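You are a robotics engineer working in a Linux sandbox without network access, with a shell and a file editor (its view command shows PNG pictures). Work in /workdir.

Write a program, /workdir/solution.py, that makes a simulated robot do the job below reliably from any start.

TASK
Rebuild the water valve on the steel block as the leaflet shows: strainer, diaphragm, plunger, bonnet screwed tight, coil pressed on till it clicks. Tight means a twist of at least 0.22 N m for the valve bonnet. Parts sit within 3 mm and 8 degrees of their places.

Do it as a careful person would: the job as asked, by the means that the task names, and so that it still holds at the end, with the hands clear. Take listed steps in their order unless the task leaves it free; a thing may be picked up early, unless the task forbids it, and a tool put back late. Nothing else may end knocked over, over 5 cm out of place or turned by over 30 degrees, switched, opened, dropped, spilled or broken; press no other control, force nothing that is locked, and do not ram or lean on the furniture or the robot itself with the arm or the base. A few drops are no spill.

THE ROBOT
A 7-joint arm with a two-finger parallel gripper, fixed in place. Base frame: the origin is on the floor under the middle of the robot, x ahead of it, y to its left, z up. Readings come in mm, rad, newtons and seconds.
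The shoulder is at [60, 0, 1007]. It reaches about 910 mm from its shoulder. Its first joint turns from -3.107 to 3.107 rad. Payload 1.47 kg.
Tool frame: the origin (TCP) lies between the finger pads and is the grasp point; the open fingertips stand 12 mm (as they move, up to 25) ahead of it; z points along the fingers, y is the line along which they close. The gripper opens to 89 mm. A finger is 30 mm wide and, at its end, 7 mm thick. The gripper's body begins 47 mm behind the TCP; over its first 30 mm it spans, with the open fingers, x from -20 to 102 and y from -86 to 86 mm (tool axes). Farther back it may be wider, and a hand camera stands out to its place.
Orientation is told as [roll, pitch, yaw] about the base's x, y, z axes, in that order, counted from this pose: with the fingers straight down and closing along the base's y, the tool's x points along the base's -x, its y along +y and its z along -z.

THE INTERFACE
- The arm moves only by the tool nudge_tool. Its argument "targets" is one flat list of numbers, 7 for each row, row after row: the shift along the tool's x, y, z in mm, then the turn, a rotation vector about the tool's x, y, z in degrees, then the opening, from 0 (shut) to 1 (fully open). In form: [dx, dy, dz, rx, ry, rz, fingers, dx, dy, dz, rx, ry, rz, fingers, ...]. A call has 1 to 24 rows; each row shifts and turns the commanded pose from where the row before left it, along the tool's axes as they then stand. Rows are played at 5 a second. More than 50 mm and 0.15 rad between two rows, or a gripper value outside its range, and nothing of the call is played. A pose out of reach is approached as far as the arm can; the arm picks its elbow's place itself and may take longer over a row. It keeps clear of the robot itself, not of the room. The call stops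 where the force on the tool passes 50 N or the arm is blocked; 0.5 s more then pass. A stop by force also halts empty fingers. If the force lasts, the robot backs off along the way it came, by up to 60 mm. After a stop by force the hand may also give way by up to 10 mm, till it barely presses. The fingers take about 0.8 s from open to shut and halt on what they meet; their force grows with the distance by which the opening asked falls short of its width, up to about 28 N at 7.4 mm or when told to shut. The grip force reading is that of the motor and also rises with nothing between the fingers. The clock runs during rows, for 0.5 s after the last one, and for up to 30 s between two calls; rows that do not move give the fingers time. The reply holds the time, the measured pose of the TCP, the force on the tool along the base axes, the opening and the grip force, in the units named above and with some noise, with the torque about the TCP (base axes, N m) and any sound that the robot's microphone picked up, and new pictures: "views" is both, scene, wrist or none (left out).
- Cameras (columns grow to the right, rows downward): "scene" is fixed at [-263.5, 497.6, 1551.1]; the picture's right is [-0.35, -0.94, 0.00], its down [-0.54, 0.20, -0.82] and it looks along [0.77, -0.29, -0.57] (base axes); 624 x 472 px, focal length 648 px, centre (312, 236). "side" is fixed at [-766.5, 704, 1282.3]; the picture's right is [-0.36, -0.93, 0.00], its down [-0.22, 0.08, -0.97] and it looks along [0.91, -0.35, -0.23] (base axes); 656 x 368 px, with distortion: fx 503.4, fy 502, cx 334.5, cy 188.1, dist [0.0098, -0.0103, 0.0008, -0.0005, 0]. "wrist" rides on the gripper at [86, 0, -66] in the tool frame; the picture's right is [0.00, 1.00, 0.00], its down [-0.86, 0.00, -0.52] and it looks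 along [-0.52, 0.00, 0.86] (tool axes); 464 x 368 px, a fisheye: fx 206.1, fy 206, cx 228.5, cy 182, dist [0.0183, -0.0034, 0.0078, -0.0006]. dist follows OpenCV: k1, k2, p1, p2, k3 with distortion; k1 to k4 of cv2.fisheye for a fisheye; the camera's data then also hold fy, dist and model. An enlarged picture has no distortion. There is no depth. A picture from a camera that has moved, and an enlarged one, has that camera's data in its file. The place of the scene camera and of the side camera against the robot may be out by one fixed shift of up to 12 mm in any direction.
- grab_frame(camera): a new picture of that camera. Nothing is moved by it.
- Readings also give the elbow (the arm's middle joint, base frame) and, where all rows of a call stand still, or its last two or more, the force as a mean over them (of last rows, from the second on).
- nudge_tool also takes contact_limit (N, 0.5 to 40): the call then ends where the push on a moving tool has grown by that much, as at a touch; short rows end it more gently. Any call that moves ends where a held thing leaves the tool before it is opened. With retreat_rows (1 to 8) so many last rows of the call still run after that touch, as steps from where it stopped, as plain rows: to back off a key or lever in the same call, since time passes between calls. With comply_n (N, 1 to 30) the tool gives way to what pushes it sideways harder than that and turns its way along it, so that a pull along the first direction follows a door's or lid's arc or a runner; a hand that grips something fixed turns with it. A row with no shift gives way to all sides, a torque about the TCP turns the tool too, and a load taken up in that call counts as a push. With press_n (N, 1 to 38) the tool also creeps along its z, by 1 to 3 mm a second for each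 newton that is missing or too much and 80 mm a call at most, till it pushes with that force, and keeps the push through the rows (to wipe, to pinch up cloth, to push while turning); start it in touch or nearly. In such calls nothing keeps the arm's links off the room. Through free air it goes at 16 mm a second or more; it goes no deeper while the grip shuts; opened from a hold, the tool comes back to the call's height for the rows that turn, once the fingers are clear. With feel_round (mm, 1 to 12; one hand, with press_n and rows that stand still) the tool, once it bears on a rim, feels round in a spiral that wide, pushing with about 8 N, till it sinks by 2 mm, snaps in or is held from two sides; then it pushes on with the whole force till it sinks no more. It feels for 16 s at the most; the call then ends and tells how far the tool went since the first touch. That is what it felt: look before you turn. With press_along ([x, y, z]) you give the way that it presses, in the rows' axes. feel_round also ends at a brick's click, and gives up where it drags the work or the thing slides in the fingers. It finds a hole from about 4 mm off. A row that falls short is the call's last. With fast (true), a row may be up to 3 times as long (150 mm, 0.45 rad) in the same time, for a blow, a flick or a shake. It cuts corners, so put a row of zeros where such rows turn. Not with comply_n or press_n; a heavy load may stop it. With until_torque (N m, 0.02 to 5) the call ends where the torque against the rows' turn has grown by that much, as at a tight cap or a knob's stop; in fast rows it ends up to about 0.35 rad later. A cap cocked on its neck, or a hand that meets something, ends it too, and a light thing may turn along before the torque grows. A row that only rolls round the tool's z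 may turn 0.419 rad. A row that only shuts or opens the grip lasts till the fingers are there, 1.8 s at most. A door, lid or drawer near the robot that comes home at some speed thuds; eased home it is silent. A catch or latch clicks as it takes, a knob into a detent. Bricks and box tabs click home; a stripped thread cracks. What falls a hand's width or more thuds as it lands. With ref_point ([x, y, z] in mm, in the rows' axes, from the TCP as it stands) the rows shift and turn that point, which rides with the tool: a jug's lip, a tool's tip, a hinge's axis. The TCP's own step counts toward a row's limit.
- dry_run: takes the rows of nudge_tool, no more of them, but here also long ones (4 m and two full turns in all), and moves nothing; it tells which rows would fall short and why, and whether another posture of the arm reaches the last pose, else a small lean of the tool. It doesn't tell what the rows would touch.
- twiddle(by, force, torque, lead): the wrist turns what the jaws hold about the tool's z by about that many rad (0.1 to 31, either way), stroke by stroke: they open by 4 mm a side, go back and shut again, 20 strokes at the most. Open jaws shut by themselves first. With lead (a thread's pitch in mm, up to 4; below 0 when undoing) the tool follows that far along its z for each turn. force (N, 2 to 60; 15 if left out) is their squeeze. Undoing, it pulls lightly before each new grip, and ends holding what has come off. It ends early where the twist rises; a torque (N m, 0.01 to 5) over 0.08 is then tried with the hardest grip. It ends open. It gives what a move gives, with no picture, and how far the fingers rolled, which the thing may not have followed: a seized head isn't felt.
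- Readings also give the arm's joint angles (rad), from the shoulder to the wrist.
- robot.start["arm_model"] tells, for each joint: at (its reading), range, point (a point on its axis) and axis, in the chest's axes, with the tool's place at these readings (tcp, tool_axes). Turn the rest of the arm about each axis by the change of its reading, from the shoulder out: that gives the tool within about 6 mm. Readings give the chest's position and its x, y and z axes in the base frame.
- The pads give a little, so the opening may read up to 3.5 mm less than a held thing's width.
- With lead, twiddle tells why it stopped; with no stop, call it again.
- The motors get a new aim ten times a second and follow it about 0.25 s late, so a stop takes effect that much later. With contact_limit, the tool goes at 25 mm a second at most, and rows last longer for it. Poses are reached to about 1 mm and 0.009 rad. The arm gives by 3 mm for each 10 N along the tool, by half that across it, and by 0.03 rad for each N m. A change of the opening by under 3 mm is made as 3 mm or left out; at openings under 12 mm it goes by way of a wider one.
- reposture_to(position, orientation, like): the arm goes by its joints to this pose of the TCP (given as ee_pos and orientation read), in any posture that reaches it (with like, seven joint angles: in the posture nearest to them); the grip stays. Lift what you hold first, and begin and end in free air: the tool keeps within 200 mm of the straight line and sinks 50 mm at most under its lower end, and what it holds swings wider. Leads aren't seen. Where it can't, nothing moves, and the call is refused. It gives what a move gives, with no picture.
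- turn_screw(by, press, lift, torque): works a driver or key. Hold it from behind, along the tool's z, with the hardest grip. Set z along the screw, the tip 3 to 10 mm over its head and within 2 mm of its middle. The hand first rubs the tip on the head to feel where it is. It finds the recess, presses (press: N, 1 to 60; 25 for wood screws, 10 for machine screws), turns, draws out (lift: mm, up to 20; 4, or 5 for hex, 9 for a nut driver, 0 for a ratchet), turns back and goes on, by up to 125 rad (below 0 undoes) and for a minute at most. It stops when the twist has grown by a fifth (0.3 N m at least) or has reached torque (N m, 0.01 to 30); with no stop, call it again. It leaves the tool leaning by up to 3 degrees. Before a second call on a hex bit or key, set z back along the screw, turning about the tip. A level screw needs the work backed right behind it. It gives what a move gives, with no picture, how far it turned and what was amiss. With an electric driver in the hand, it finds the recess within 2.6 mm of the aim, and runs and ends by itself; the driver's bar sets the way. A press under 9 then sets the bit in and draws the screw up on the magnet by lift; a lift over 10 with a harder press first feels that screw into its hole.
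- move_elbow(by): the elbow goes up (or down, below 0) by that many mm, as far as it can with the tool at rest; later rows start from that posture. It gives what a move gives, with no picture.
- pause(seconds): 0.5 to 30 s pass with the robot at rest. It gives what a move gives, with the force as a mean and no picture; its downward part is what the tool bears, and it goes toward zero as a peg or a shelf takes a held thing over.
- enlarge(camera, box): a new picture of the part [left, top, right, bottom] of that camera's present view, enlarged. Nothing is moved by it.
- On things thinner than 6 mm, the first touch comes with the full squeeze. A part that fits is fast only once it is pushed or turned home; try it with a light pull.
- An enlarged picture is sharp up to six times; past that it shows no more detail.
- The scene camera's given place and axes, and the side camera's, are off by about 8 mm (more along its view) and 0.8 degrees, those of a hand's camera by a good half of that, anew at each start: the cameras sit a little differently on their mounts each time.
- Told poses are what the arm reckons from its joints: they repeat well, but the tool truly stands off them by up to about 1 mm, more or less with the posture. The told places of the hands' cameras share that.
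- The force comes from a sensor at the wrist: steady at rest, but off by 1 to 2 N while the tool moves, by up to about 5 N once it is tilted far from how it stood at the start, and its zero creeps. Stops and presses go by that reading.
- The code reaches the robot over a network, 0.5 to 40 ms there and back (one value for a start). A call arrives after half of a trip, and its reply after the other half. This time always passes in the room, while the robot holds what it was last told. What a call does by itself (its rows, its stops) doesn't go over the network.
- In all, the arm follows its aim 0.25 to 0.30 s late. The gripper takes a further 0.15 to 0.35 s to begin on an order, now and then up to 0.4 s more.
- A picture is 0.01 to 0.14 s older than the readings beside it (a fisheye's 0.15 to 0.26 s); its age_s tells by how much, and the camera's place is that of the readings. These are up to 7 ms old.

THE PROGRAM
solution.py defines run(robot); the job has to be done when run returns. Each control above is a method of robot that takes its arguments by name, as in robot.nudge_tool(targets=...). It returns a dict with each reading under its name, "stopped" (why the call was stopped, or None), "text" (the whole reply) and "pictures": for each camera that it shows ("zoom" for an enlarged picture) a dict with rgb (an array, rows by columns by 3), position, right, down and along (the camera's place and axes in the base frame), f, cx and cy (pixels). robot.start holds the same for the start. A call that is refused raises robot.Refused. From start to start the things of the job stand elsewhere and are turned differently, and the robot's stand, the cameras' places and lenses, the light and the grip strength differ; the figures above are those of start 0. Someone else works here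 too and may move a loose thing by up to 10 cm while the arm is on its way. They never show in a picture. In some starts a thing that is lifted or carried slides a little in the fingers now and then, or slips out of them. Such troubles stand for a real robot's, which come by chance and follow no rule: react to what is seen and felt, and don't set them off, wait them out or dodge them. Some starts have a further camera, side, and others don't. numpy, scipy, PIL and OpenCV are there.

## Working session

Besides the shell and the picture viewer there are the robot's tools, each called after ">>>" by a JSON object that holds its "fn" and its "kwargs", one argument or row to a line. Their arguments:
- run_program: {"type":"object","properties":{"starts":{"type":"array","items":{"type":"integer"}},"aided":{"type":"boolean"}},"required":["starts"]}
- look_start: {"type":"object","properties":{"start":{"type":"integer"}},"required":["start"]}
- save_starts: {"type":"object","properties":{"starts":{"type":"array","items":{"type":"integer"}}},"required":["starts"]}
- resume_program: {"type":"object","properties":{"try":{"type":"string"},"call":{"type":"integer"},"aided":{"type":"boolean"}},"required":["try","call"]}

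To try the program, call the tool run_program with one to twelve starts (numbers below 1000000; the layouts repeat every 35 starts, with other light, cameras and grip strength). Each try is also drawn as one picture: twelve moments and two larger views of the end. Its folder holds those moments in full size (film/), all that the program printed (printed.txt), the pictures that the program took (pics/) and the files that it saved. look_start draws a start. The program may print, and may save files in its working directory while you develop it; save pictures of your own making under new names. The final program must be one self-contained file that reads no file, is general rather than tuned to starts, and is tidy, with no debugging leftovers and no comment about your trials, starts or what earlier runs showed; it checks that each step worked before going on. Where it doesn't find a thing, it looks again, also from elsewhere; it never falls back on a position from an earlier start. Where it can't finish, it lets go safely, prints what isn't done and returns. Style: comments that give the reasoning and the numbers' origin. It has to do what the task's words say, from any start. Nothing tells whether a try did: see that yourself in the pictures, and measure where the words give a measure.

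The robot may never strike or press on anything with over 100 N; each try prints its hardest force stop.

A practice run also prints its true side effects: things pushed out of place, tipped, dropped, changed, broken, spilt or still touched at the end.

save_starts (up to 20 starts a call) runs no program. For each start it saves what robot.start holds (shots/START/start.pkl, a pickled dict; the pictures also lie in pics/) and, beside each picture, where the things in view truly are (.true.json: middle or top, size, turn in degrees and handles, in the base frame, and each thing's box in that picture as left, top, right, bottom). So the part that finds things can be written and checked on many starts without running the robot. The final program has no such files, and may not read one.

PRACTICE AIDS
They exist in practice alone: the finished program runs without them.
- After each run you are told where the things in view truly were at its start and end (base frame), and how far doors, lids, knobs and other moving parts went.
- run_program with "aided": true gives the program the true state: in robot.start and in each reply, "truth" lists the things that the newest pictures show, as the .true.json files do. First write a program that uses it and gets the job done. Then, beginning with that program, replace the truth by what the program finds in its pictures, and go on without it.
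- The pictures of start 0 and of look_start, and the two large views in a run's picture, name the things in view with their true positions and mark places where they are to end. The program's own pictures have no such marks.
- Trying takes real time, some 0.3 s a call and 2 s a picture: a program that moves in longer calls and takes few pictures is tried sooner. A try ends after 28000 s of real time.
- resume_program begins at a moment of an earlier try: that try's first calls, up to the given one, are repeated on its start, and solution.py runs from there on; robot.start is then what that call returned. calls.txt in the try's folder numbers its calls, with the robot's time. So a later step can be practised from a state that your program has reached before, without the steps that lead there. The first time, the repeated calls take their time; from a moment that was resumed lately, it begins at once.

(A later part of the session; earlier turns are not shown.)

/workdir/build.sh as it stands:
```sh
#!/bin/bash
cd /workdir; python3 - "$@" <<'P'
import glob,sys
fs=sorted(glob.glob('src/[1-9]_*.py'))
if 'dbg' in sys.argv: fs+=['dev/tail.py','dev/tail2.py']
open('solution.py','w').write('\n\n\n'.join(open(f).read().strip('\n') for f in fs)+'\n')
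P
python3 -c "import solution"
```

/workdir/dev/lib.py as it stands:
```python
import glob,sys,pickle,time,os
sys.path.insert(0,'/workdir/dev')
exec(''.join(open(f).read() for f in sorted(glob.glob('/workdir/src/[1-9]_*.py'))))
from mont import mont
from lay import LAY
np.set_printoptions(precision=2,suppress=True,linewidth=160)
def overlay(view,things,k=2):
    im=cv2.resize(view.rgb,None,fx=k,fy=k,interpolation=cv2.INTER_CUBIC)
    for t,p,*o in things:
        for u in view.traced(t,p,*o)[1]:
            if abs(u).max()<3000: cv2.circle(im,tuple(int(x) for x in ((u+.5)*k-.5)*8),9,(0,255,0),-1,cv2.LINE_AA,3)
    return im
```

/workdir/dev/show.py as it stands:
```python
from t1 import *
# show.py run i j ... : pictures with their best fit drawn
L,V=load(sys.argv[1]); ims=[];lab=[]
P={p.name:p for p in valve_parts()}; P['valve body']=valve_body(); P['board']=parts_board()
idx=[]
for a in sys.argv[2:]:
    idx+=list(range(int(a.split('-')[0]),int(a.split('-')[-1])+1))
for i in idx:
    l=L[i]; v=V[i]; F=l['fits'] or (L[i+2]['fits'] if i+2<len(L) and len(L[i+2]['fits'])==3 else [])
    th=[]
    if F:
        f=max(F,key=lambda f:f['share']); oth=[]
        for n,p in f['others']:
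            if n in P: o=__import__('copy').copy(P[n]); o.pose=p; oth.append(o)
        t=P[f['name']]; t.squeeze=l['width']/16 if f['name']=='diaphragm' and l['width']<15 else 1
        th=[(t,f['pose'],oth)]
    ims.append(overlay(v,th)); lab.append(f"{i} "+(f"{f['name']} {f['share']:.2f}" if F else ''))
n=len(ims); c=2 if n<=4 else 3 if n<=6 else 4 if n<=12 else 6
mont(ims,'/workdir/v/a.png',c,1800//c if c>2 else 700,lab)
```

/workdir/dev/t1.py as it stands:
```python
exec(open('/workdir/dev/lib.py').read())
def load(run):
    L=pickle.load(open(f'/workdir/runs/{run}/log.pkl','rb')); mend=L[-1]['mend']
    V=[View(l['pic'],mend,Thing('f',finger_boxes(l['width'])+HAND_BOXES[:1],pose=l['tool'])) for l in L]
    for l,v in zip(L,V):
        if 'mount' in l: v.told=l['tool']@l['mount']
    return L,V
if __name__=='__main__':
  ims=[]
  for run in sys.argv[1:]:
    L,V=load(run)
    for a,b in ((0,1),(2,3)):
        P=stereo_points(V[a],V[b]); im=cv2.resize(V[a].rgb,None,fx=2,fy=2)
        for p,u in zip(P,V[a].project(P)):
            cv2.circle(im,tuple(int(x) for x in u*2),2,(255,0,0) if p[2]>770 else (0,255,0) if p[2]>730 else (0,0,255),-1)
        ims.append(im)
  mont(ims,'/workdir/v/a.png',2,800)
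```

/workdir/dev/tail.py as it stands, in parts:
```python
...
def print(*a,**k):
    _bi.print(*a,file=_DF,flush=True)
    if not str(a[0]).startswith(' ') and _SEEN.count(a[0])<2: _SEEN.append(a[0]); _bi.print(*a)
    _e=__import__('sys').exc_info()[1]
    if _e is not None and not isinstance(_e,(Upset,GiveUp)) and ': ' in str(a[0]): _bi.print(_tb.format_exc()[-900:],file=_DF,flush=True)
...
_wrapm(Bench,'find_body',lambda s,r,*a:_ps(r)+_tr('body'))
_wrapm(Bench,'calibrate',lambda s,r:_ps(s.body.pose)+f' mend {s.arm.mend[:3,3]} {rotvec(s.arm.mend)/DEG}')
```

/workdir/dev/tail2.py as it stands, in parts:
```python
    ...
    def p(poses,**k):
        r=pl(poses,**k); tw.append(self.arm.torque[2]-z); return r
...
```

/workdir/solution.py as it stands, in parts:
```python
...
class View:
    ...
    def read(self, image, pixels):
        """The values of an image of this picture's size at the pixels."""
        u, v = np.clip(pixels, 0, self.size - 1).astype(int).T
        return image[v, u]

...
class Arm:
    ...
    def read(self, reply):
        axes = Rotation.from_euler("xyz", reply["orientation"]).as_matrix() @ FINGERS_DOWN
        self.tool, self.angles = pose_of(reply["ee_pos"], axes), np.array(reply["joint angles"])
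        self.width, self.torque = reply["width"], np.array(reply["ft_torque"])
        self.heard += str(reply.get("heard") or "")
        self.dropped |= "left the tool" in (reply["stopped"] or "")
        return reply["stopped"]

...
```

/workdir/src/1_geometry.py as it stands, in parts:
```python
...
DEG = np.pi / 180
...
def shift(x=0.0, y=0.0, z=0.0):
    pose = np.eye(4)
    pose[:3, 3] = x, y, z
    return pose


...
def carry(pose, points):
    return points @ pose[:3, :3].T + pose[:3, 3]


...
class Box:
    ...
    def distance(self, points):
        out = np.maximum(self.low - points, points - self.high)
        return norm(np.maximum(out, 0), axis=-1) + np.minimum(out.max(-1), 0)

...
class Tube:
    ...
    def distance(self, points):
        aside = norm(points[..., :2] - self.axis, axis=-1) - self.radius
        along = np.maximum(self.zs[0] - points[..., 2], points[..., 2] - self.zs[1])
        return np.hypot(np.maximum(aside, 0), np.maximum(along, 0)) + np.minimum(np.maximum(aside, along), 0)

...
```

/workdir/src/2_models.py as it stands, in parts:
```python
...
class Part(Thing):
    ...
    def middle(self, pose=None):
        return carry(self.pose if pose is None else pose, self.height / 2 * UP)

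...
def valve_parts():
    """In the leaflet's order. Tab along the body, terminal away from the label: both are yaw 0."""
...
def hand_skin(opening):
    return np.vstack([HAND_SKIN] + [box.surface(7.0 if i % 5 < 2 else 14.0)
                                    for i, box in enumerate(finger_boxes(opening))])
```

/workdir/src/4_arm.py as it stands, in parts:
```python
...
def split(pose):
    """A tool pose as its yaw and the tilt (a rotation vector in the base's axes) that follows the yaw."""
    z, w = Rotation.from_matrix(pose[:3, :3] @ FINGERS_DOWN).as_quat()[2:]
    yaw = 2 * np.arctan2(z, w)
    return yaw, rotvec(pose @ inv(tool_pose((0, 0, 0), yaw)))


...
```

```bash
cd /workdir; sed -i "s/_wrapm(Bench,'calibrate',lambda s,r:/_wrapm(Bench,'calibrate',lambda s,r,*a:/" dev/tail.py; rm -f runs/072_*/log.pkl; ./build.sh dbg; python3 -c "import ast;ast.parse(open('solution.py').read())"; grep -n "'calibrate'" solution.py
```

```text
2297:_wrapm(Bench,'calibrate',lambda s,r,*a:_ps(s.body.pose)+f' mend {s.arm.mend[:3,3]} {rotvec(s.arm.mend)/DEG}')
```

>>> {"fn": "run_program", "kwargs": {
  "starts": [356,21,18,40],
  "aided": true
}}

```text
start 356: the program ran to its end; ended at 602 s after 445 calls; force stops 0; side effects: none; picture: runs/073_start356/film.png
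truly, at the start (base frame, mm): water valve body middle [712.0, 124.0, 778.0], turned 167.0 degrees; inlet strainer middle [556.0, 160.0, 771.0], turned 179.0 degrees; valve diaphragm middle [502.0, 177.0, 768.0], turned -105.0 degrees; valve plunger middle [434.0, 163.0, 772.0], turned 179.0 degrees; valve bonnet middle [532.0, 112.0, 781.0], turned 57.0 degrees; solenoid coil middle [436.0, 96.0, 772.0], turned -55.0 degrees; water valve leaflet middle [710.0, -85.0, 883.0], turned -174.0 degrees; valve parts board middle [493.0, 128.0, 757.0], turned 179.0 degrees; carrot top middle [497.0, -318.0, 762.0], turned -150.0 degrees; scrap saucer middle [510.0, -340.0, 760.0], turned 0.0 degrees; lemon peel middle [535.0, -340.0, 763.0], turned 90.0 degrees; celery stub middle [498.0, -360.0, 762.0], turned -30.0 degrees
truly, at the end (base frame, mm): water valve body middle [708.0, 124.0, 778.0], turned 162.0 degrees; inlet strainer middle [748.0, 111.0, 805.0], turned 162.0 degrees; valve diaphragm middle [689.0, 130.0, 804.0], turned -122.0 degrees; valve plunger middle [689.0, 131.0, 820.0], turned 179.0 degrees; valve bonnet middle [689.0, 130.0, 821.0], turned 114.0 degrees; solenoid coil middle [688.0, 128.0, 830.0], turned 163.0 degrees; valve parts board middle [493.0, 128.0, 757.0], turned 179.0 degrees; water valve leaflet middle [710.0, -85.0, 883.0], turned -174.0 degrees
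fit the bonnet: the move was stopped (stopped in row 4: the held thing left the tool; the commanded pose is now the measured one)
The valve is rebuilt.
real 576.26038813591 robot 601.8

start 21: the program ran to its end; ended at 588 s after 440 calls; force stops 0; side effects: none; picture: runs/073_start21/film.png
truly, at the start (base frame, mm): water valve body middle [710.0, 150.0, 778.0], turned 71.0 degrees; inlet strainer middle [564.0, 202.0, 771.0], turned 172.0 degrees; valve diaphragm middle [476.0, 160.0, 768.0], turned 124.0 degrees; valve plunger middle [432.0, 189.0, 772.0], turned -117.0 degrees; valve bonnet middle [538.0, 143.0, 786.0], turned 172.0 degrees; solenoid coil middle [418.0, 148.0, 772.0], turned -178.0 degrees; water valve leaflet middle [658.0, -131.0, 883.0], turned -179.0 degrees; valve parts board middle [498.0, 177.0, 757.0], turned 172.0 degrees; carrot top middle [497.0, -318.0, 762.0], turned -150.0 degrees; scrap saucer middle [510.0, -340.0, 760.0], turned 0.0 degrees; lemon peel middle [535.0, -340.0, 763.0], turned 90.0 degrees; celery stub middle [498.0, -360.0, 762.0], turned -30.0 degrees
truly, at the end (base frame, mm): water valve body middle [727.0, 98.0, 778.0], turned 72.0 degrees; inlet strainer middle [714.0, 59.0, 805.0], turned -108.0 degrees; valve diaphragm middle [733.0, 117.0, 804.0], turned 116.0 degrees; valve plunger middle [734.0, 118.0, 821.0], turned -126.0 degrees; valve bonnet middle [733.0, 117.0, 821.0], turned 93.0 degrees; solenoid coil middle [730.0, 118.0, 830.0], turned 72.0 degrees; water valve leaflet middle [658.0, -131.0, 883.0], turned -179.0 degrees; valve parts board middle [498.0, 177.0, 757.0], turned 172.0 degrees; dish sponge middle [713.0, -321.0, 766.0]; carrot top middle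 [497.0, -318.0, 762.0], turned -150.0 degrees; lemon peel middle [535.0, -340.0, 763.0], turned 90.0 degrees; scrap saucer middle [510.0, -340.0, 760.0], turned 0.0 degrees; celery stub middle [498.0, -360.0, 762.0], turned -30.0 degrees
truly, parts that move: spray bottle trigger turns from 0 (shut) to 20 (open) degrees: -0 at the start, -0 to -0 on the way, -0 at the end; pizza box left lid wing turns from 90 (shut) to 0 (open) degrees: 0 at the start, 0 to 0 on the way, 0 at the end; pizza box lid turns from 90 (shut) to 0 (open) degrees: 0 at the start, 0 to 0 on the way, 0 at the end; pizza box lid flap turns from 90 (shut) to 0 (open) degrees: 0 at the start, 0 to 0 on the way, 0 at the end
MOVED [39] body [710.0, 150.0, 778.0] -> [727.0, 98.0, 778.0] t0 tcp [648.4, 66.9, 857.9]
find the valve and the parts: the valve is not where it was
The valve is rebuilt.
real 551.4701473712921 robot 587.6

start 18: the program ran to its end; ended at 581 s after 459 calls; force stops 0; side effects: none; picture: runs/073_start18/film.png
truly, at the start (base frame, mm): water valve body middle [625.0, 314.0, 778.0], turned -110.0 degrees; inlet strainer middle [459.0, 343.0, 771.0], turned -175.0 degrees; valve diaphragm middle [397.0, 338.0, 768.0], turned -175.0 degrees; valve plunger middle [291.0, 279.0, 764.0], turned 29.0 degrees; valve bonnet middle [447.0, 280.0, 786.0], turned -175.0 degrees; solenoid coil middle [362.0, 272.0, 772.0], turned -175.0 degrees; valve parts board middle [400.0, 304.0, 757.0], turned -175.0 degrees; water valve leaflet middle [568.0, 61.0, 883.0], turned -179.0 degrees
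truly, at the end (base frame, mm): water valve body middle [621.0, 316.0, 778.0], turned -115.0 degrees; inlet strainer middle [639.0, 354.0, 805.0], turned -115.0 degrees; valve diaphragm middle [613.0, 298.0, 804.0], turned -171.0 degrees; valve plunger middle [613.0, 298.0, 821.0], turned 33.0 degrees; valve bonnet middle [613.0, 298.0, 821.0], turned 102.0 degrees; solenoid coil middle [615.0, 297.0, 830.0], turned -116.0 degrees; valve parts board middle [400.0, 304.0, 757.0], turned -175.0 degrees; water valve leaflet middle [568.0, 61.0, 883.0], turned -179.0 degrees
truly, parts that move: pizza box left lid wing turns from 90 (shut) to 0 (open) degrees: 0 at the start, 0 to 0 on the way, 0 at the end; pizza box lid flap turns from 90 (shut) to 0 (open) degrees: 0 at the start, 0 to 0 on the way, 0 at the end
find the valve and the parts: there are too few clear views of the valve
MOVED [136] diaphragm [397.0, 338.0, 768.0] -> [425.0, 328.0, 768.0] t0 tcp [398.4, 334.0, 812.9]
fit the diaphragm: the diaphragm is not where it was
The valve is rebuilt.
real 560.8692572116852 robot 581.1

start 40: the program ran to its end; ended at 645 s after 500 calls; force stops 0; side effects: none; picture: runs/073_start40/film.png
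truly, at the start (base frame, mm): water valve body middle [702.0, 293.0, 778.0], turned 120.0 degrees; inlet strainer middle [392.0, 199.0, 763.0], turned 149.0 degrees; valve diaphragm middle [495.0, 314.0, 768.0], turned -180.0 degrees; valve plunger middle [404.0, 269.0, 772.0], turned 156.0 degrees; valve bonnet middle [510.0, 245.0, 781.0], turned 98.0 degrees; solenoid coil middle [455.0, 251.0, 772.0], turned -180.0 degrees; valve parts board middle [495.0, 280.0, 757.0], turned -180.0 degrees
truly, at the end (base frame, mm): water valve body middle [698.0, 294.0, 778.0], turned 116.0 degrees; inlet strainer middle [717.0, 257.0, 805.0], turned 116.0 degrees; valve diaphragm middle [689.0, 312.0, 803.0], turned 175.0 degrees; valve plunger middle [689.0, 312.0, 821.0], turned 150.0 degrees; valve bonnet middle [689.0, 312.0, 821.0], turned 120.0 degrees; solenoid coil middle [686.0, 311.0, 830.0], turned 116.0 degrees; water valve leaflet middle [746.0, 44.0, 883.0], turned 178.0 degrees; valve parts board middle [495.0, 280.0, 757.0], turned -180.0 degrees; dish sponge middle [783.0, -166.0, 766.0]; carrot top middle [497.0, -168.0, 762.0], turned -150.0 degrees; lemon peel middle [535.0, -190.0, 763.0], turned 90.0 degrees
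truly, parts that move: pizza box lid flap turns from 90 (shut) to 0 (open) degrees: 0 at the start, 0 to 0 on the way, 0 at the end; pizza box left lid wing turns from 90 (shut) to 0 (open) degrees: 0 at the start, 0 to 0 on the way, 0 at the end; pizza box lid turns from 90 (shut) to 0 (open) degrees: 0 at the start, 0 to 0 on the way, 0 at the end
MOVED [129] bonnet [510.0, 245.0, 781.0] -> [493.0, 243.0, 780.0] t90 tcp [491.4, 314.4, 815.4]
The valve is rebuilt.
real 634.5786502361298 robot 644.6
```

```bash
cd /workdir/runs; for r in 073_*; do echo == $r; grep -E "calibrate|stance|see_in_hand|seated|MOVED" $r/dbg.txt | cut -c1-210; done | head -120
```

```text
== 073_start18
  [74s pic 17 cpu 1.6] calibrate [624.31 314.11 749.23] y-110.4 t0.0 mend [-0.73 -1.4   3.61] [-0.25 -0.16  0.61]
    stance strainer 0.90 rise 0.2 lean 0.8 err [-0.35 -0.02 -0.29] y-174.5/-175.0 t0.7/0
  [99s pic 27 cpu 0.2] see_in_hand [0.76, 0.89, 0.87] w3.9 in_hand [ 5.43  0.26 40.74] sl-0.4 seat [  73.08 -165.54  -15.78] err [-0.74 -0.44 -1.25] y-175.4/-175.0 t0.2/1 TH[ 6.12 -0.16 26.18]
  [104s pic 28 cpu 0.2] see_in_hand [0.74, 0.77, 0.77] w3.9 in_hand [ 5.48  0.15 40.74] sl-0.4 seat [ 0.49  0.33 20.39] err [ 0.06 -0.09 -1.08] y-110.9/-110.0 t0.0/1 TH[ 5.44  0.06 26.36]
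  [116s pic 33 cpu 0.6] seated strainer True [0.9, 0.9, 0.87, 0.9] [-0.41 -0.26  0.32] y0.4 t0.3 err [-0.43  0.49 -0.16] y-109.9/-110.0 t0.3/0
MOVED [136] diaphragm [397.0, 338.0, 768.0] -> [425.0, 328.0, 768.0] t0 tcp [398.4, 334.0, 812.9]
    stance diaphragm 0.93 rise -0.0 lean 0.6 err [-0.38 -0.43 -0.79] y2.3/-175.0 t0.5/0
  [165s pic 45 cpu 0.3] see_in_hand [0.57, 0.58, 0.59] w9.0 in_hand [ 3.6   0.08 37.76] sl-0.2 seat [  37.4  -191.35  -18.08] err [-0.21 -0.65 -0.86] y-58.1/-174.0 t0.3/0 TH[ 4.01  0.59 26.9 ]
  [169s pic 46 cpu 0.3] see_in_hand [0.6, 0.6, 0.65] w9.0 in_hand [ 3.62  0.11 37.72] sl-0.2 seat [ 0.85 -0.07 16.94] err [-0.16  0.11 -0.83] y-50.7/-166.0 t0.1/0 TH[ 3.4   0.15 26.89]
  [179s pic 51 cpu 0.4] seated diaphragm True [0.97, 0.73, 0.67] [-0.72  0.22 -0.27] y0.0 t0.1 err [-0.04 -0.97 -1.04] y-110.4/-165.0 t0.1/0
    stance plunger 0.90 rise -0.0 lean 0.4 err [-0.17 -0.36 -0.98] y-0.0/29.0 t0.5/0
  [200s pic 57 cpu 0.3] see_in_hand [0.77, 0.77, 0.77] w10.1 in_hand [12.35 -0.12 41.64] sl-24.1 seat [ 128.31 -300.96  -30.8 ] err [-0.27  0.05 -0.58] y-0.1/28.0 t0.3/0 TH[ 6.15 -0.11 28.45]
  [207s pic 58 cpu 0.3] see_in_hand [0.74, 0.72, 0.72] w10.1 in_hand [12.3  -0.06 41.68] sl-24.1 seat [-1.21 -0.4  13.18] err [-0.42 -0.29 -0.59] y9.9/38.0 t0.2/0 TH[ 5.92  0.2  28.55]
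  [218s pic 63 cpu 0.4] seated plunger True [0.94, 0.93, 0.61] [-0.46 -0.37 -0.11] y0.0 t1.0 err [-0.57 -0.53 -0.89] y-110.3/38.0 t1.0/0
    stance bonnet 0.76 rise -0.3 lean 0.3 err [-0.19  0.03 -1.05] y1.3/-175.0 t0.4/0
  [241s pic 68 cpu 0.3] see_in_hand [0.64, 0.64, 0.64] w46.0 in_hand [-0.36  0.08 30.76] sl-0.3 seat [  73.25 -154.93  -24.69] err [-0.32 -0.02 -0.46] y0.9/-175.0 t0.2/0 TH[-0.65  0.3   2.3 ]
  [248s pic 69 cpu 0.3] see_in_hand [0.64, 0.64, 0.64] w46.0 in_hand [-0.33  0.09 30.76] sl-0.3 seat [ 0.24  0.62 42.71] err [-0.26 -0.48 -1.06] y9.5/-167.0 t0.3/0 TH[-0.3   0.52  1.7 ]
  [261s pic 74 cpu 0.4] seated bonnet True [0.77, 0.76, 0.78] [-0.06  0.2   0.34] y0.7 t0.2 err [-0.43  0.45 -0.44] y-109.7/-167.0 t0.2/0
    stance coil 0.93 rise -0.1 lean 0.2 err [-0.12  0.04 -0.83] y-175.4/-175.0 t0.2/0
  [530s pic 129 cpu 0.3] see_in_hand [0.81, 0.8, 0.8] w32.0 in_hand [-0.97  0.09 32.58] sl0.6 seat [ 127.77 -216.96  -41.42] err [-1.    0.15 -0.4 ] y-175.3/-175.0 t0.3/0 TH[ 2.4  -0.95 18.22]
  [537s pic 130 cpu 0.3] see_in_hand [0.81, 0.8, 0.79] w32.0 in_hand [-1.02  0.09 32.66] sl0.5 seat [ 0.4   0.44 39.2 ] err [-0.61 -0.52 -0.75] y-115.6/-115.0 t0.5/1 TH[ 2.44 -0.7  17.93]
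  [550s pic 135 cpu 1.0] seated coil True [0.9, 0.9, 0.85, 0.89, 0.76] [-0.01  0.2   0.34] y-0.4 t0.2 err [-0.75  0.29 -0.64] y-115.7/-116.0 t0.2/0
  [570s pic 140 cpu 0.6] seated strainer True [0.82, 0.81, 0.82, 0.84] [-0.57 -0.17  0.24] y179.0 t2.4 err [-0.62  0.57 -0.25] y63.7/-115.0 t2.4/0
  [576s pic 144 cpu 1.1] seated coil True [0.9, 0.91, 0.73, 0.9, 0.79] [-0.16 -0.07  0.82] y-0.8 t0.2 err [-0.23 -0.81  0.54] y-116.1/-116.0 t0.2/0
== 073_start21
MOVED [39] body [710.0, 150.0, 778.0] -> [727.0, 98.0, 778.0] t0 tcp [648.4, 66.9, 857.9]
  [97s pic 20 cpu 1.6] calibrate [725.96 100.12 750.89] y72.2 t0.0 mend [-2.15 -0.98 -2.41] [-0.01  0.7  -0.52]
    stance strainer 0.92 rise -0.2 lean 0.4 err [-1.49  1.07  0.82] y172.7/172.0 t0.3/0
  [125s pic 33 cpu 0.3] see_in_hand [0.68, 0.62, 0.68] w4.1 in_hand [ 5.16  0.18 41.57] sl-0.3 seat [ 90.3  187.19 -16.57] err [-1.54  0.32  0.62] y172.6/172.0 t0.3/0 TH[ 6.66  0.33 28.89]
  [130s pic 34 cpu 0.2] see_in_hand [0.5, 0.48, 0.45] w4.1 in_hand [ 5.33 -0.01 41.47] sl-0.6 seat [-0.51  0.42 21.09] err [-0.41  1.75  0.29] y-108.1/-108.0 t0.2/1 TH[ 3.67  1.   28.47]
  [145s pic 39 cpu 0.6] seated strainer True [0.94, 0.94, 0.63, 0.94] [ 0.2  -0.48 -0.16] y179.9 t0.5 err [-0.79  2.82  1.03] y-107.7/-108.0 t0.5/0
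    stance diaphragm 0.93 rise -0.4 lean 0.2 err [-1.14  0.49  0.48] y-5.7/124.0 t0.2/0
  [172s pic 46 cpu 0.3] see_in_hand [0.58, 0.65, 0.63] w8.4 in_hand [ 3.48 -0.14 37.66] sl0.1 seat [-38.04 256.59 -18.65] err [-0.73  1.06  0.24] y156.7/122.0 t0.1/1 TH[ 4.58  0.53 27.9 ]
  [179s pic 47 cpu 0.2] see_in_hand [0.58, 0.63, 0.58] w8.4 in_hand [ 3.46 -0.11 37.69] sl-0.0 seat [ 0.83 -0.21 17.63] err [-0.24  1.54  1.52] y152.9/118.0 t0.3/1 TH[ 4.37  1.13 29.22]
  [191s pic 52 cpu 0.4] seated diaphragm True [0.91, 0.69, 0.68] [-0.45 -0.25 -0.69] y-1.9 t0.4 err [-0.95  2.4   0.21] y70.5/118.0 t0.4/0
    stance plunger 0.86 rise -0.1 lean 1.3 err [-1.89 -0.2   0.64] y-0.0/-117.0 t1.7/0
  [213s pic 59 cpu 0.3] see_in_hand [0.87, 0.87, 0.87] w10.0 in_hand [ 4.99  0.25 37.21] sl0.0 seat [-25.84 309.01 -30.32] err [-1.37  0.16  0.57] y-0.0/-117.0 t0.3/0 TH[ 4.91 -1.18 23.79]
  [219s pic 60 cpu 0.3] see_in_hand [0.75, 0.75, 0.75] w10.0 in_hand [ 5.08  0.25 37.23] sl-0.2 seat [ 1.29  0.   14.15] err [-0.74  1.2   1.04] y-7.4/-124.0 t0.3/0 TH[ 5.97 -0.85 24.28]
  [229s pic 65 cpu 0.4] seated plunger True [0.91, 0.91, 0.91] [ 0.43 -0.55  0.24] y-0.0 t0.2 err [-1.18  0.93  1.13] y72.2/-125.0 t0.2/0
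    stance bonnet 0.75 rise -0.6 lean 0.1 err [-1.32  1.27  0.24] y2.2/172.0 t0.3/0
  [253s pic 73 cpu 0.3] see_in_hand [0.54, 0.53, 0.53] w44.3 in_hand [-0.21  0.15 31.21] sl-0.3 seat [-35.11 194.09 -25.2 ] err [-1.37  0.57  0.69] y5.0/172.0 t0.1/0 TH[-0.35 -1.37  3.9 ]
  [259s pic 74 cpu 0.3] see_in_hand [0.5, 0.48, 0.49] w44.3 in_hand [-0.23  0.05 31.27] sl-0.3 seat [ 0.97  0.53 42.14] err [-1.2   1.69  1.03] y12.1/179.0 t0.3/0 TH[ 0.94 -1.59  4.3 ]
  [276s pic 79 cpu 0.5] seated bonnet True [0.7, 0.69, 0.72] [ 0.22 -0.24 -0.82] y3.8 t0.4 err [-0.36  0.47  0.07] y75.9/179.0 t0.4/0
    stance coil 0.90 rise 0.5 lean 0.3 err [-0.78 -0.13  0.72] y-177.5/-178.0 t0.5/0
  [520s pic 128 cpu 0.3] see_in_hand [0.79, 0.77, 0.77] w32.1 in_hand [-0.14  0.08 33.02] sl0.3 seat [-67.99 310.81 -41.91] err [-1.6   0.32 -0.23] y-177.3/-178.0 t0.3/0 TH[ 3.34 -1.48 18.8 ]
  [532s pic 129 cpu 0.3] see_in_hand [0.84, 0.81, 0.81] w32.1 in_hand [-0.05  0.12 32.97] sl0.4 seat [ 0.16  0.21 39.23] err [-0.24  2.03  0.93] y72.0/72.0 t0.2/1 TH[ 2.18 -1.75 19.93]
  [552s pic 134 cpu 1.1] seated coil True [0.88, 0.89, 0.89, 0.88, 0.68] [-0.08 -0.49  0.75] y0.2 t0.5 err [-1.67  2.15  1.42] y72.4/72.0 t0.5/0
  [574s pic 139 cpu 0.5] seated strainer True [0.92, 0.93, 0.77, 0.92] [ 0.31 -0.7  -0.37] y0.4 t0.9 err [-0.78  2.27  0.82] y72.4/-108.0 t0.9/0
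  [583s pic 143 cpu 1.1] seated coil True [0.93, 0.93, 0.94, 0.93, 0.76] [ 0.3  -0.03 -0.24] y0.0 t0.6 err [-1.17  2.93  1.14] y72.1/72.0 t0.6/0
== 073_start356
  [58s pic 11 cpu 1.5] calibrate [712.75 123.46 751.07] y166.4 t0.0 mend [ 0.65  0.82 -1.8 ] [0.64 0.51 0.01]
    stance strainer 0.88 rise -0.1 lean 0.8 err [0.79 0.22 1.15] y176.7/179.0 t0.4/0
  [92s pic 22 cpu 0.3] see_in_hand [0.69, 0.7, 0.67] w4.0 in_hand [ 4.88 -0.12 41.22] sl-0.8 seat [202.41   1.4  -15.58] err [ 0.7  -0.19  0.78] y177.5/178.0 t0.8/0 TH[ 5.4  -0.05 28.7 ]
  [96s pic 23 cpu 0.2] see_in_hand [0.59, 0.54, 0.67] w4.0 in_hand [ 4.96 -0.06 41.2 ] sl-0.9 seat [ 0.11 -0.05 20.86] err [ 0.51 -0.31  1.23] y166.6/167.0 t0.2/1 TH[ 5.33  0.11 29.13]
  [108s pic 28 cpu 0.6] seated strainer True [0.93, 0.93, 0.52, 0.93] [-0.32  0.1   0.57] y-0.1 t0.4 err [ 0.2  -0.56  1.94] y166.4/167.0 t0.4/0
    stance diaphragm 0.89 rise -0.3 lean 0.4 err [ 0.45 -0.36  0.77] y0.9/-105.0 t0.7/0
  [129s pic 37 cpu 0.3] see_in_hand [0.65, 0.64, 0.55] w8.6 in_hand [ 4.7 -0.  37. ] sl-1.0 seat [197.78  -3.62 -17.98] err [0.95 0.28 1.08] y-83.8/-105.0 t0.8/1 TH[ 4.35 -1.02 28.08]
  [133s pic 38 cpu 0.2] see_in_hand [0.59, 0.56, 0.54] w8.6 in_hand [ 4.61 -0.03 37.06] sl-0.9 seat [ 0.26  0.32 16.9 ] err [ 0.18 -0.21  0.96] y-93.3/-115.0 t0.1/1 TH[ 4.66 -0.25 28.03]
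  [143s pic 43 cpu 0.3] seated diaphragm True [0.96, 0.94, 0.69] [-0.8   0.81 -0.72] y2.2 t0.8 err [ 1.04 -1.81  0.34] y168.6/-116.0 t0.8/0
    stance plunger 0.90 rise 0.2 lean 0.2 err [0.73 0.44 1.26] y0.0/179.0 t1.1/0
  [168s pic 52 cpu 0.2] see_in_hand [0.79, 0.83, 0.83] w10.1 in_hand [ 5.6  -0.1  37.84] sl-0.6 seat [259.9   25.43 -31.22] err [ 0.85 -0.65  0.85] y0.0/178.0 t0.4/0 TH[ 5.96 -1.05 24.69]
  [174s pic 53 cpu 0.3] see_in_hand [0.79, 0.74, 0.74] w10.1 in_hand [ 5.65 -0.11 37.81] sl-0.6 seat [ 0.41 -0.33 13.91] err [ 0.11 -0.38  0.98] y6.3/-176.0 t0.5/0 TH[ 5.87 -0.26 24.78]
  [184s pic 58 cpu 0.4] seated plunger True [0.9, 0.91, 0.85] [-0.04  0.1   0.78] y0.0 t0.8 err [ 0.72 -1.65  1.84] y166.5/-175.0 t0.8/0
    stance bonnet 0.81 rise -0.5 lean 0.2 err [-0.07 -0.18  0.61] y137.9/43.0 t89.3/90
  [206s pic 64 cpu 0.3] see_in_hand [0.71, 0.53, 0.53] w14.8 in_hand [-37.9    0.06  35.7 ] sl59.5 seat [163.06  79.07  -3.01] err [0.18 0.18 0.36] y140.9/114.0 t89.4/90 TH[-13.82  -0.06  21.91]
    stance bonnet 0.63 rise 0.1 lean 1.3 err [0.05 0.2  0.97] y67.3/-119.0 t1.3/0
  [250s pic 69 cpu 0.3] see_in_hand [0.62, 0.64, 0.63] w44.3 in_hand [-1.49 -0.08 31.24] sl-0.1 seat [189.47  38.41 -25.12] err [ 1.7  -0.54 -0.05] y69.6/-119.0 t0.5/0 TH[ 0.27 -0.06  3.2 ]
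    stance bonnet 0.65 rise 0.2 lean 1.0 err [ 0.27 -0.22  1.06] y-2.8/-121.0 t1.0/0
  [282s pic 75 cpu 0.3] see_in_hand [0.66, 0.64, 0.63] w44.3 in_hand [-1.19 -0.06 32.19] sl-0.5 seat [161.63  33.6  -25.26] err [ 0.86 -1.4  -0.19] y-0.1/-121.0 t0.4/0 TH[-0.21  1.    4.  ]
  [289s pic 76 cpu 0.3] see_in_hand [0.25, 0.63, 0.65] w44.3 in_hand [-1.3  -0.15 35.67] sl-1.0 seat [ 0.06  0.39 38.57] err [ 0.82 -0.68  0.64] y6.5/-115.0 t0.5/0 TH[-0.87  0.4   8.31]
  [296s pic 78 cpu 0.3] see_in_hand [0.26, 0.69, 0.69] w44.3 in_hand [-1.25 -0.17 38.78] sl-1.1 seat [-0.4  -0.82 39.17] err [ 1.3  -0.23  0.24] y6.5/-115.0 t0.3/0 TH[-0.47 -0.13 11.01]
  [298s pic 80 cpu 0.3] see_in_hand [0.68, 0.68, 0.68] w44.3 in_hand [-1.22 -0.18 38.78] sl-1.2 seat [-0.14 -0.53 41.88] err [ 1.05 -1.12 -0.05] y6.5/-115.0 t0.2/1 TH[-0.55  0.78 10.71]
  [311s pic 85 cpu 0.4] seated bonnet True [0.81, 0.79, 0.52] [-0.25  0.22 -0.1 ] y0.2 t0.6 err [ 1.38 -0.72  0.97] y166.6/-115.0 t0.6/0
    stance coil 0.86 rise 0.8 lean 0.5 err [0.73 0.22 1.19] y-55.1/-55.0 t0.8/0
  [552s pic 127 cpu 0.3] see_in_hand [0.75, 0.76, 0.77] w31.7 in_hand [ 1.67 -0.08 34.57] sl-9.4 seat [232.62 113.9  -41.26] err [-0.23 -0.73  0.62] y-55.5/-55.0 t0.3/0 TH[ 2.98  0.77 20.79]
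  [561s pic 128 cpu 0.3] see_in_hand [0.72, 0.71, 0.71] w31.7 in_hand [ 1.64 -0.07 34.55] sl-9.3 seat [-0.33 -1.21 39.18] err [ 0.55 -0.05  1.04] y162.4/163.0 t0.1/0 TH[ 2.23  1.51 21.32]
  [574s pic 133 cpu 1.1] seated coil True [0.83, 0.86, 0.85, 0.83, 0.67] [-0.29 -0.12  0.23] y1.7 t0.2 err [-0.08 -0.69  1.1 ] y163.4/163.0 t0.2/0
  [592s pic 138 cpu 0.6] seated strainer True [0.95, 0.97, 0.64, 0.96] [-0.09  0.23  0.58] y0.8 t0.5 err [ 1.07 -0.35  1.95] y162.7/162.0 t0.5/0
  [597s pic 142 cpu 1.2] seated coil True [0.86, 0.87, 0.88, 0.86, 0.7] [ 0.13 -0.14 -0.45] y1.2 t0.2 err [ 0.6  -1.33  1.11] y162.9/163.0 t0.2/0
== 073_start40
  [43s pic 11 cpu 1.5] calibrate [701.49 294.1  751.47] y120.0 t0.0 mend [-0.49  2.56 -2.6 ] [-0.01  0.4  -0.36]
    stance strainer 0.88 rise -0.9 lean 0.3 err [-0.35  0.72  0.62] y149.1/149.0 t0.3/0
  [84s pic 25 cpu 0.2] see_in_hand [0.63, 0.64, 0.69] w4.1 in_hand [ 5.34 -0.04 41.43] sl-0.4 seat [114.56 314.71 -16.49] err [0.5  0.65 1.28] y149.5/150.0 t0.6/0 TH[ 5.15  0.83 29.41]
  [89s pic 26 cpu 0.3] see_in_hand [0.61, 0.71, 0.66] w4.1 in_hand [ 5.37 -0.03 41.44] sl-0.4 seat [ 0.25  0.26 20.96] err [ 0.07 -0.2   1.73] y119.8/120.0 t0.3/0 TH[ 5.07  0.01 29.88]
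  [102s pic 31 cpu 0.6] seated strainer True [0.93, 0.93, 0.78, 0.93] [ 0.   -0.83 -0.17] y-0.2 t0.1 err [-0.47  1.04  1.61] y119.7/120.0 t0.1/0
    stance diaphragm 0.89 rise -0.7 lean 0.5 err [-0.13  0.52  0.72] y-2.2/-180.0 t0.4/0
MOVED [129] bonnet [510.0, 245.0, 781.0] -> [493.0, 243.0, 780.0] t90 tcp [491.4, 314.4, 815.4]
  [129s pic 40 cpu 0.3] see_in_hand [0.56, 0.67, 0.64] w8.4 in_hand [ 4.46 -0.21 37.53] sl-0.7 seat [ 99.96 167.54 -17.62] err [0.69 0.39 1.86] y177.4/178.0 t0.6/0 TH[ 3.67  0.24 29.39]
  [133s pic 41 cpu 0.2] see_in_hand [0.57, 0.58, 0.61] w8.4 in_hand [ 4.32 -0.21 37.61] sl-0.6 seat [-0.31  0.39 16.57] err [0.69 0.92 2.04] y179.6/-180.0 t0.1/1 TH[ 3.56  0.72 29.66]
  [145s pic 46 cpu 0.4] seated diaphragm True [0.93, 0.82, 0.67] [ 0.09  0.6  -0.08] y-0.0 t0.3 err [-0.04  0.88  1.39] y119.9/-180.0 t0.3/0
    stance plunger 0.92 rise -0.1 lean 0.6 err [0.17 0.39 1.2 ] y0.0/156.0 t0.5/0
  [185s pic 56 cpu 0.3] see_in_hand [0.82, 0.77, 0.79] w9.9 in_hand [ 4.73  0.11 38.23] sl0.1 seat [107.31 270.08 -30.68] err [-0.07  0.32  1.79] y0.0/156.0 t0.2/0 TH[ 4.7   0.38 26.02]
  [191s pic 57 cpu 0.3] see_in_hand [0.78, 0.75, 0.78] w9.9 in_hand [ 4.81  0.08 38.22] sl-0.1 seat [ 0.47  0.18 13.82] err [0.13 0.38 1.3 ] y0.1/156.0 t0.2/0 TH[ 4.54  0.34 25.51]
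  [204s pic 62 cpu 0.4] seated plunger True [0.89, 0.89, 0.89] [ 0.39 -0.16  0.11] y0.0 t0.1 err [0.76 0.31 1.59] y120.0/156.0 t0.1/0
    stance bonnet 0.70 rise -0.2 lean 0.2 err [-0.82  1.61  0.88] y-174.0/-173.0 t89.9/90
  [228s pic 69 cpu 0.3] see_in_hand [0.52, 0.57, 0.56] w14.8 in_hand [-49.56   0.4   53.  ] sl50.1 seat [ 16.38 216.21  -3.99] err [-0.42  0.71  0.58] y-175.9/-172.0 t89.8/90 TH[-28.29   0.56  35.97]
    stance bonnet 0.79 rise -0.5 lean 0.1 err [-0.25  0.38  0.85] y149.1/-74.0 t0.1/0
  [272s pic 75 cpu 0.3] see_in_hand [0.56, 0.56, 0.57] w44.4 in_hand [-0.4   0.19 31.82] sl0.0 seat [ 67.9  171.47 -25.59] err [0.34 0.84 0.88] y148.2/-74.0 t0.2/0 TH[-0.5  -0.86  4.7 ]
  [278s pic 76 cpu 0.3] see_in_hand [0.6, 0.56, 0.56] w44.4 in_hand [-0.44  0.19 31.9 ] sl-0.0 seat [-1.02  0.77 41.53] err [-0.32  0.73  1.  ] y139.7/-83.0 t0.2/0 TH[-1.16 -0.32  4.91]
  [295s pic 81 cpu 0.5] seated bonnet True [0.78, 0.8, 0.8] [-0.14  0.13  0.55] y0.3 t0.2 err [-0.39 -0.22  2.03] y120.2/-83.0 t0.2/0
    stance coil 0.83 rise 0.4 lean 0.2 err [0.24 0.77 1.32] y-180.0/-180.0 t0.4/0
  [585s pic 141 cpu 0.3] see_in_hand [0.86, 0.86, 0.86] w31.9 in_hand [ 0.55  0.08 32.08] sl-0.1 seat [ 50.93 236.27 -41.75] err [-0.29  0.32  0.52] y-179.8/180.0 t0.1/0 TH[-2.8   0.33 18.6 ]
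  [592s pic 142 cpu 0.3] see_in_hand [0.77, 0.74, 0.74] w31.9 in_hand [ 0.45  0.04 32.08] sl0.1 seat [-0.59 -0.16 39.94] err [-0.03  0.24  1.23] y116.1/116.0 t0.3/0 TH[-2.6   0.24 19.31]
  [607s pic 147 cpu 1.1] seated coil True [0.83, 0.81, 0.83, 0.86, 0.64] [-0.32 -0.21  0.12] y0.4 t0.3 err [-0.17  0.71  1.4 ] y116.6/116.0 t0.3/0
  [629s pic 152 cpu 0.6] seated strainer True [0.95, 0.94, 0.95, 0.94] [ 0.03 -0.62  0.56] y-0.3 t0.0 err [ 0.03 -0.34  2.34] y115.9/116.0 t0.0/0
  [638s pic 156 cpu 1.1] seated coil True [0.94, 0.94, 0.93, 0.93, 0.78] [ 0.09  0.21 -0.77] y-0.1 t0.2 err [ 0.25 -0.07  1.22] y116.0/116.0 t0.2/0
```

```bash
cd /workdir/runs; sed -n 1,12p 073_start18/dbg.txt | cut -c1-200; echo; grep -n -B14 -A8 MOVED 073_start40/dbg.txt | cut -c1-200; cd ../dev; python3 show.py 073_start40 34-41
```

```text
  [1s pic 0 cpu 0.1] locate_board [398.96 305.43 748.01] y5.5 t0.0TRUE [400.0, 304.0, 757.0] y-175.0 t0
  [13s pic 4 cpu 0.5] map_obstacles [560.76 169.74 745.53] y-177.3 t59.7 w433 clutter 0 TRUE [568.0, 61.0, 883.0] y-179.0 t0
  [26s pic 6 cpu 8.7] find_body [625.79 309.79 758.27] y-109.6 t0.0TRUE [625.0, 314.0, 778.0] y-110.0 t0
find the valve and the parts: there are too few clear views of the valve
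  [29s pic 6 cpu 0.0] recover 
  [42s pic 10 cpu 0.5] map_obstacles [563.33 164.75 745.72] y-177.9 t59.9 w434 clutter 0 TRUE [568.0, 61.0, 883.0] y-179.0 t0
  [52s pic 11 cpu 8.4] find_body [622.43 316.53 752.89] y-109.8 t0.0TRUE [625.0, 314.0, 778.0] y-110.0 t0
  [74s pic 17 cpu 1.6] calibrate [624.31 314.11 749.23] y-110.4 t0.0 mend [-0.73 -1.4   3.61] [-0.25 -0.16  0.61]
  [74s pic 17 cpu 0.5] map_obstacles [564.14 155.32 749.23] y-178.6 t60.4 w437 clutter 0 TRUE [568.0, 61.0, 883.0] y-179.0 t0
  [77s pic 19 cpu 0.6] measure coil 0.83 err [ 0.21 -0.36 -0.3 ] y-175.4/-175.0 t0.1/0
  [77s pic 19 cpu 1.0] hunt coil err [ 0.21 -0.36 -0.3 ] y-175.4/-175.0 t0.1/0
  [77s pic 20 cpu 0.1] measure diaphragm 0.89 err [-0.16 -0.49 -0.75] y-0.0/-175.0 t0.3/0

29-      [93] nudge_tool stopped: stopped in row 13: the force on the tool changed by as much as was ask F=[0.0, 0.0, 0.5] T=[-0.02, 0.01, -0.01]
30-  [96s pic 27 cpu 0.8] insert strainer tilt 0 q7 1.50
31-  [98s pic 28 cpu 0.0] track_body 0.71 [701.45 294.27 751.47] y120.1 t0.0
32-  [102s pic 30 cpu 0.0] track_body 0.83 [700.84 294.05 751.47] y119.9 t0.0
33-  [102s pic 31 cpu 0.6] seated strainer True [0.93, 0.93, 0.78, 0.93] [ 0.   -0.83 -0.17] y-0.2 t0.1 err [-0.47  1.04  1.61] y119.7/120.0 t0.1/0
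34-      move: gap [-0.01  1.18 -1.18] [-0.17 -0.06 -0.44] q [ 0.1   0.09  0.54  1.96 -0.05  1.11  0.82] dq [ 0.02 -0.   -0.02 -0.    0.    0.01 -0.01]
35-  [106s pic 33 cpu 0.1] measure plunger 0.82 err [0.08 0.58 1.37] y0.0/156.0 t0.1/0
36-  [106s pic 34 cpu 0.1] measure bonnet 0.61 err [0.49 1.2  1.83] y-175.3/98.0 t89.3/90
37-  [106s pic 34 cpu 0.5] survey diaphragm 
38-  [115s pic 35 cpu 0.1] measure diaphragm 0.92 err [-0.01  0.79  1.47] y1.1/-180.0 t0.0/0
39-  [115s pic 37 cpu 0.1] measure plunger 0.89 err [0.41 0.78 1.31] y0.0/156.0 t0.1/0
40-  [115s pic 38 cpu 0.2] measure bonnet 0.51 err [0.31 1.4  1.61] y-175.0/98.0 t89.4/90
41-  [124s pic 39 cpu 0.1] measure diaphragm 0.76 err [0.36 0.35 1.41] y-2.2/-180.0 t0.2/0
42-    stance diaphragm 0.89 rise -0.7 lean 0.5 err [-0.13  0.52  0.72] y-2.2/-180.0 t0.4/0
43:MOVED [129] bonnet [510.0, 245.0, 781.0] -> [493.0, 243.0, 780.0] t90 tcp [491.4, 314.4, 815.4]
44-  [129s pic 39 cpu 0.8] take diaphragm w8.4 tilt 0 q7 0.87
45-  [129s pic 39 cpu 1.5] fetch diaphragm 
46-  [129s pic 40 cpu 0.3] see_in_hand [0.56, 0.67, 0.64] w8.4 in_hand [ 4.46 -0.21 37.53] sl-0.7 seat [ 99.96 167.54 -17.62] err [0.69 0.39 1.86] y177.4/178.0 t0.6/0 TH[ 3.67  0.24 29.39]
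47-  [133s pic 41 cpu 0.2] see_in_hand [0.57, 0.58, 0.61] w8.4 in_hand [ 4.32 -0.21 37.61] sl-0.6 seat [-0.31  0.39 16.57] err [0.69 0.92 2.04] y179.6/-180.0 t0.1/1 TH[ 3.56  0.72 29.66]
48-  [133s pic 42 cpu 0.0] track_body 0.67 [701.51 293.81 751.47] y120.0 t0.0
49-      [136] nudge_tool stopped: stopped in row 11: the force on the tool changed by as much as was ask F=[0.3, 0.2, 0.3] T=[-0.01, 0.01, 0.01]
50-  [139s pic 42 cpu 0.6] insert diaphragm tilt 1 q7 0.58
51-  [140s pic 43 cpu 0.0] track_body 0.66 [701.43 294.25 751.47] y120.1 t0.0
```

View /workdir/v/a.png

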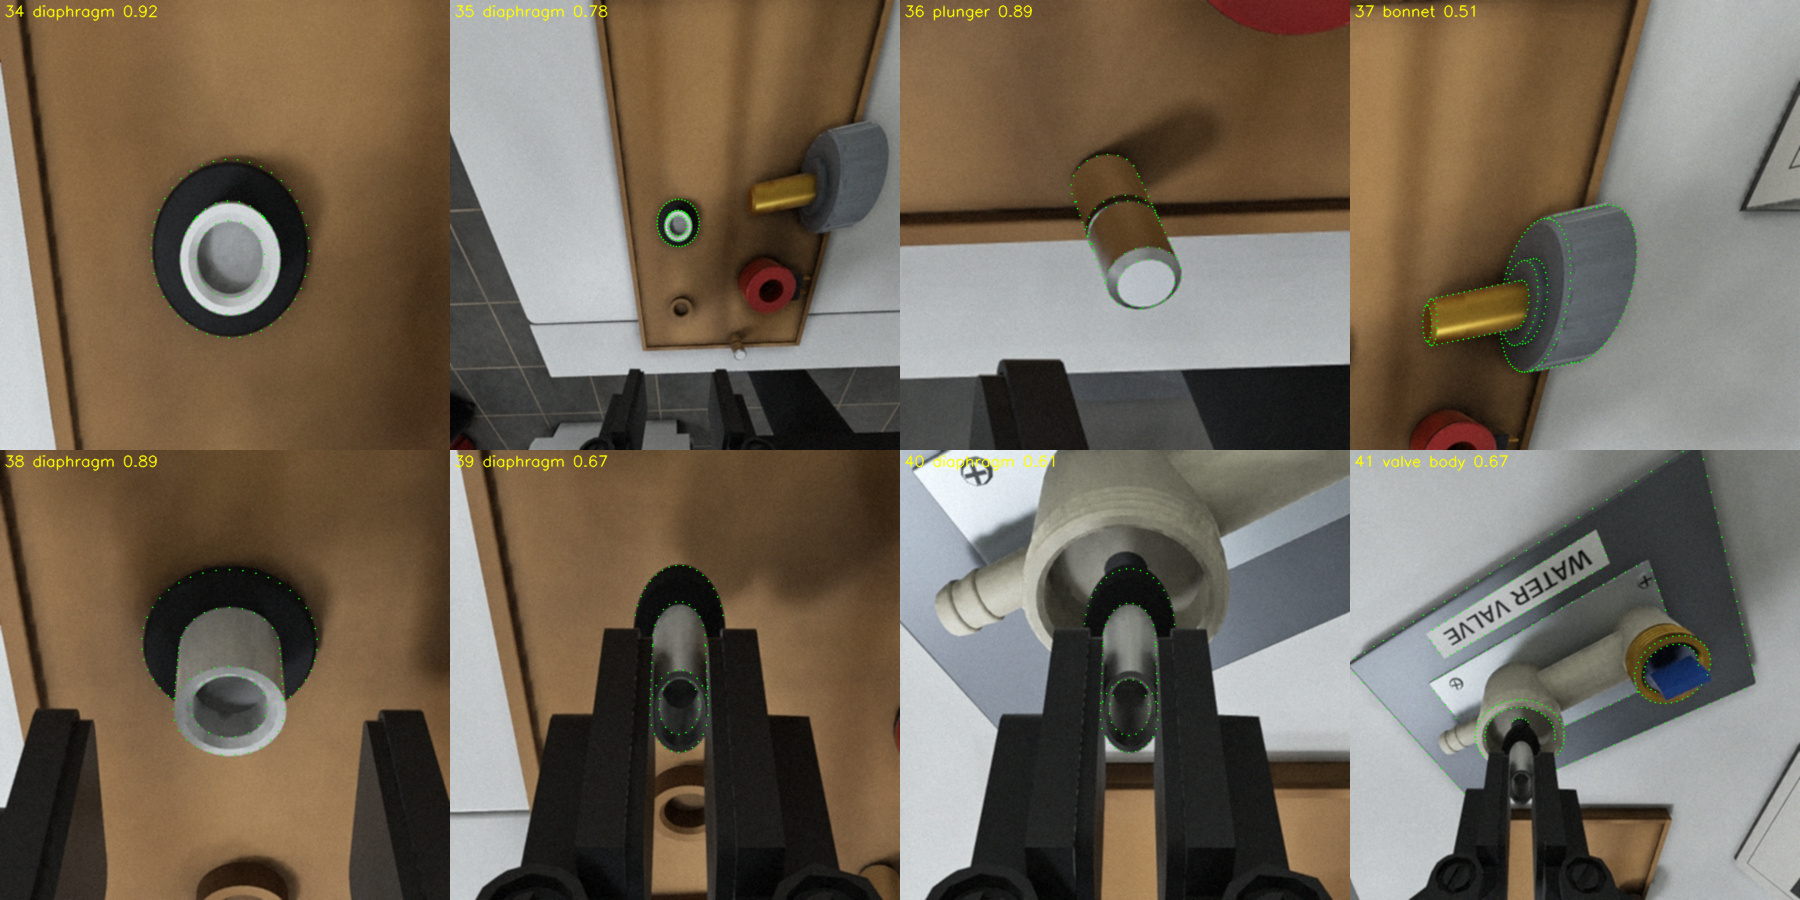

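```bash
cd /workdir/dev; cat > t100.py <<'E'
exec(open('t1.py').read().split("if __name__")[0])
L,V=load('073_start40')
P={p.name:p for p in valve_parts()}
for i in range(34,41):
    t=L[i]['truth']['bonnet']; print(i,L[i]['tool'][:3,3],split(L[i]['tool'])[0]/DEG,L[i]['width'],t)
f=max([f for f in L[37]['fits'] if f['name']=='bonnet'],key=lambda f:f['share']); b=P['bonnet']; b.pose=f['pose']
for w in 34,20,8.4:
    tool=shift(z=-18)@L[39]['tool']; tool=L[39]['tool'].copy(); tool[2,3]=795
    print(w,b.distance(carry(tool,hand_skin(w))).min())
print(carry(inv(tool),b.middle()))
E
python3 t100.py; grep -n "" ../runs/073_start40/calls.txt | sed -n 70,90p | cut -c1-250
```

```text
34 [421.  317.8 865.9] 177.38773337250288 33.9 {'name': 'valve bonnet', 'centre': [510.0, 245.0, 781.0], 'size': [46.0, 46.0, 56.0], 'yaw': 98.0, 'tilt': 90, 'foot_top_z': [758.0, 804.0]}
35 [421.  317.8 865.9] 177.38773337250288 33.9 {'name': 'valve bonnet', 'centre': [510.0, 245.0, 781.0], 'size': [46.0, 46.0, 56.0], 'yaw': 98.0, 'tilt': 90, 'foot_top_z': [758.0, 804.0]}
36 [421.  317.8 865.9] 177.38773337250288 33.9 {'name': 'valve bonnet', 'centre': [510.0, 245.0, 781.0], 'size': [46.0, 46.0, 56.0], 'yaw': 98.0, 'tilt': 90, 'foot_top_z': [758.0, 804.0]}
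37 [421.  317.8 865.9] 177.38773337250288 33.9 {'name': 'valve bonnet', 'centre': [510.0, 245.0, 781.0], 'size': [46.0, 46.0, 56.0], 'yaw': 98.0, 'tilt': 90, 'foot_top_z': [758.0, 804.0]}
38 [490.7 314.8 815.3] 177.38773337250288 33.9 {'name': 'valve bonnet', 'centre': [510.0, 245.0, 781.0], 'size': [46.0, 46.0, 56.0], 'yaw': 98.0, 'tilt': 90, 'foot_top_z': [758.0, 804.0]}
39 [491.4 314.4 815.4] 177.38773337250288 8.4 {'name': 'valve bonnet', 'centre': [493.0, 243.0, 780.0], 'size': [46.0, 46.0, 56.0], 'yaw': -173.0, 'tilt': 90, 'foot_top_z': [748.0, 813.0]}
40 [686.8 310.8 849.7] 179.6802521108602 8.4 {'name': 'valve bonnet', 'centre': [493.0, 243.0, 780.0], 'size': [46.0, 46.0, 56.0], 'yaw': -173.0, 'tilt': 90, 'foot_top_z': [748.0, 813.0]}
34 10.66992804719986
20 17.40212016688744
8.4 23.065738720371645
[22.02 67.07 12.35]
70:70 106.2 s enlarge
71:71 106.3 s enlarge
72:72 106.5 s enlarge
73:73 108.5 s nudge_tool
74:74 113.9 s nudge_tool
75:75 115.1 s nudge_tool
76:76 115.1 s enlarge
77:77 115.3 s enlarge
78:78 115.3 s enlarge
79:79 115.5 s enlarge
80:80 119.3 s nudge_tool
81:81 120.5 s nudge_tool
82:82 122.5 s nudge_tool
83:83 123.6 s nudge_tool
84:84 123.6 s enlarge
85:85 125.8 s nudge_tool
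86:86 127.1 s nudge_tool
87:87 128.7 s nudge_tool
88:88 128.7 s enlarge
89:89 130.4 s nudge_tool
90:90 132.6 s nudge_tool
```

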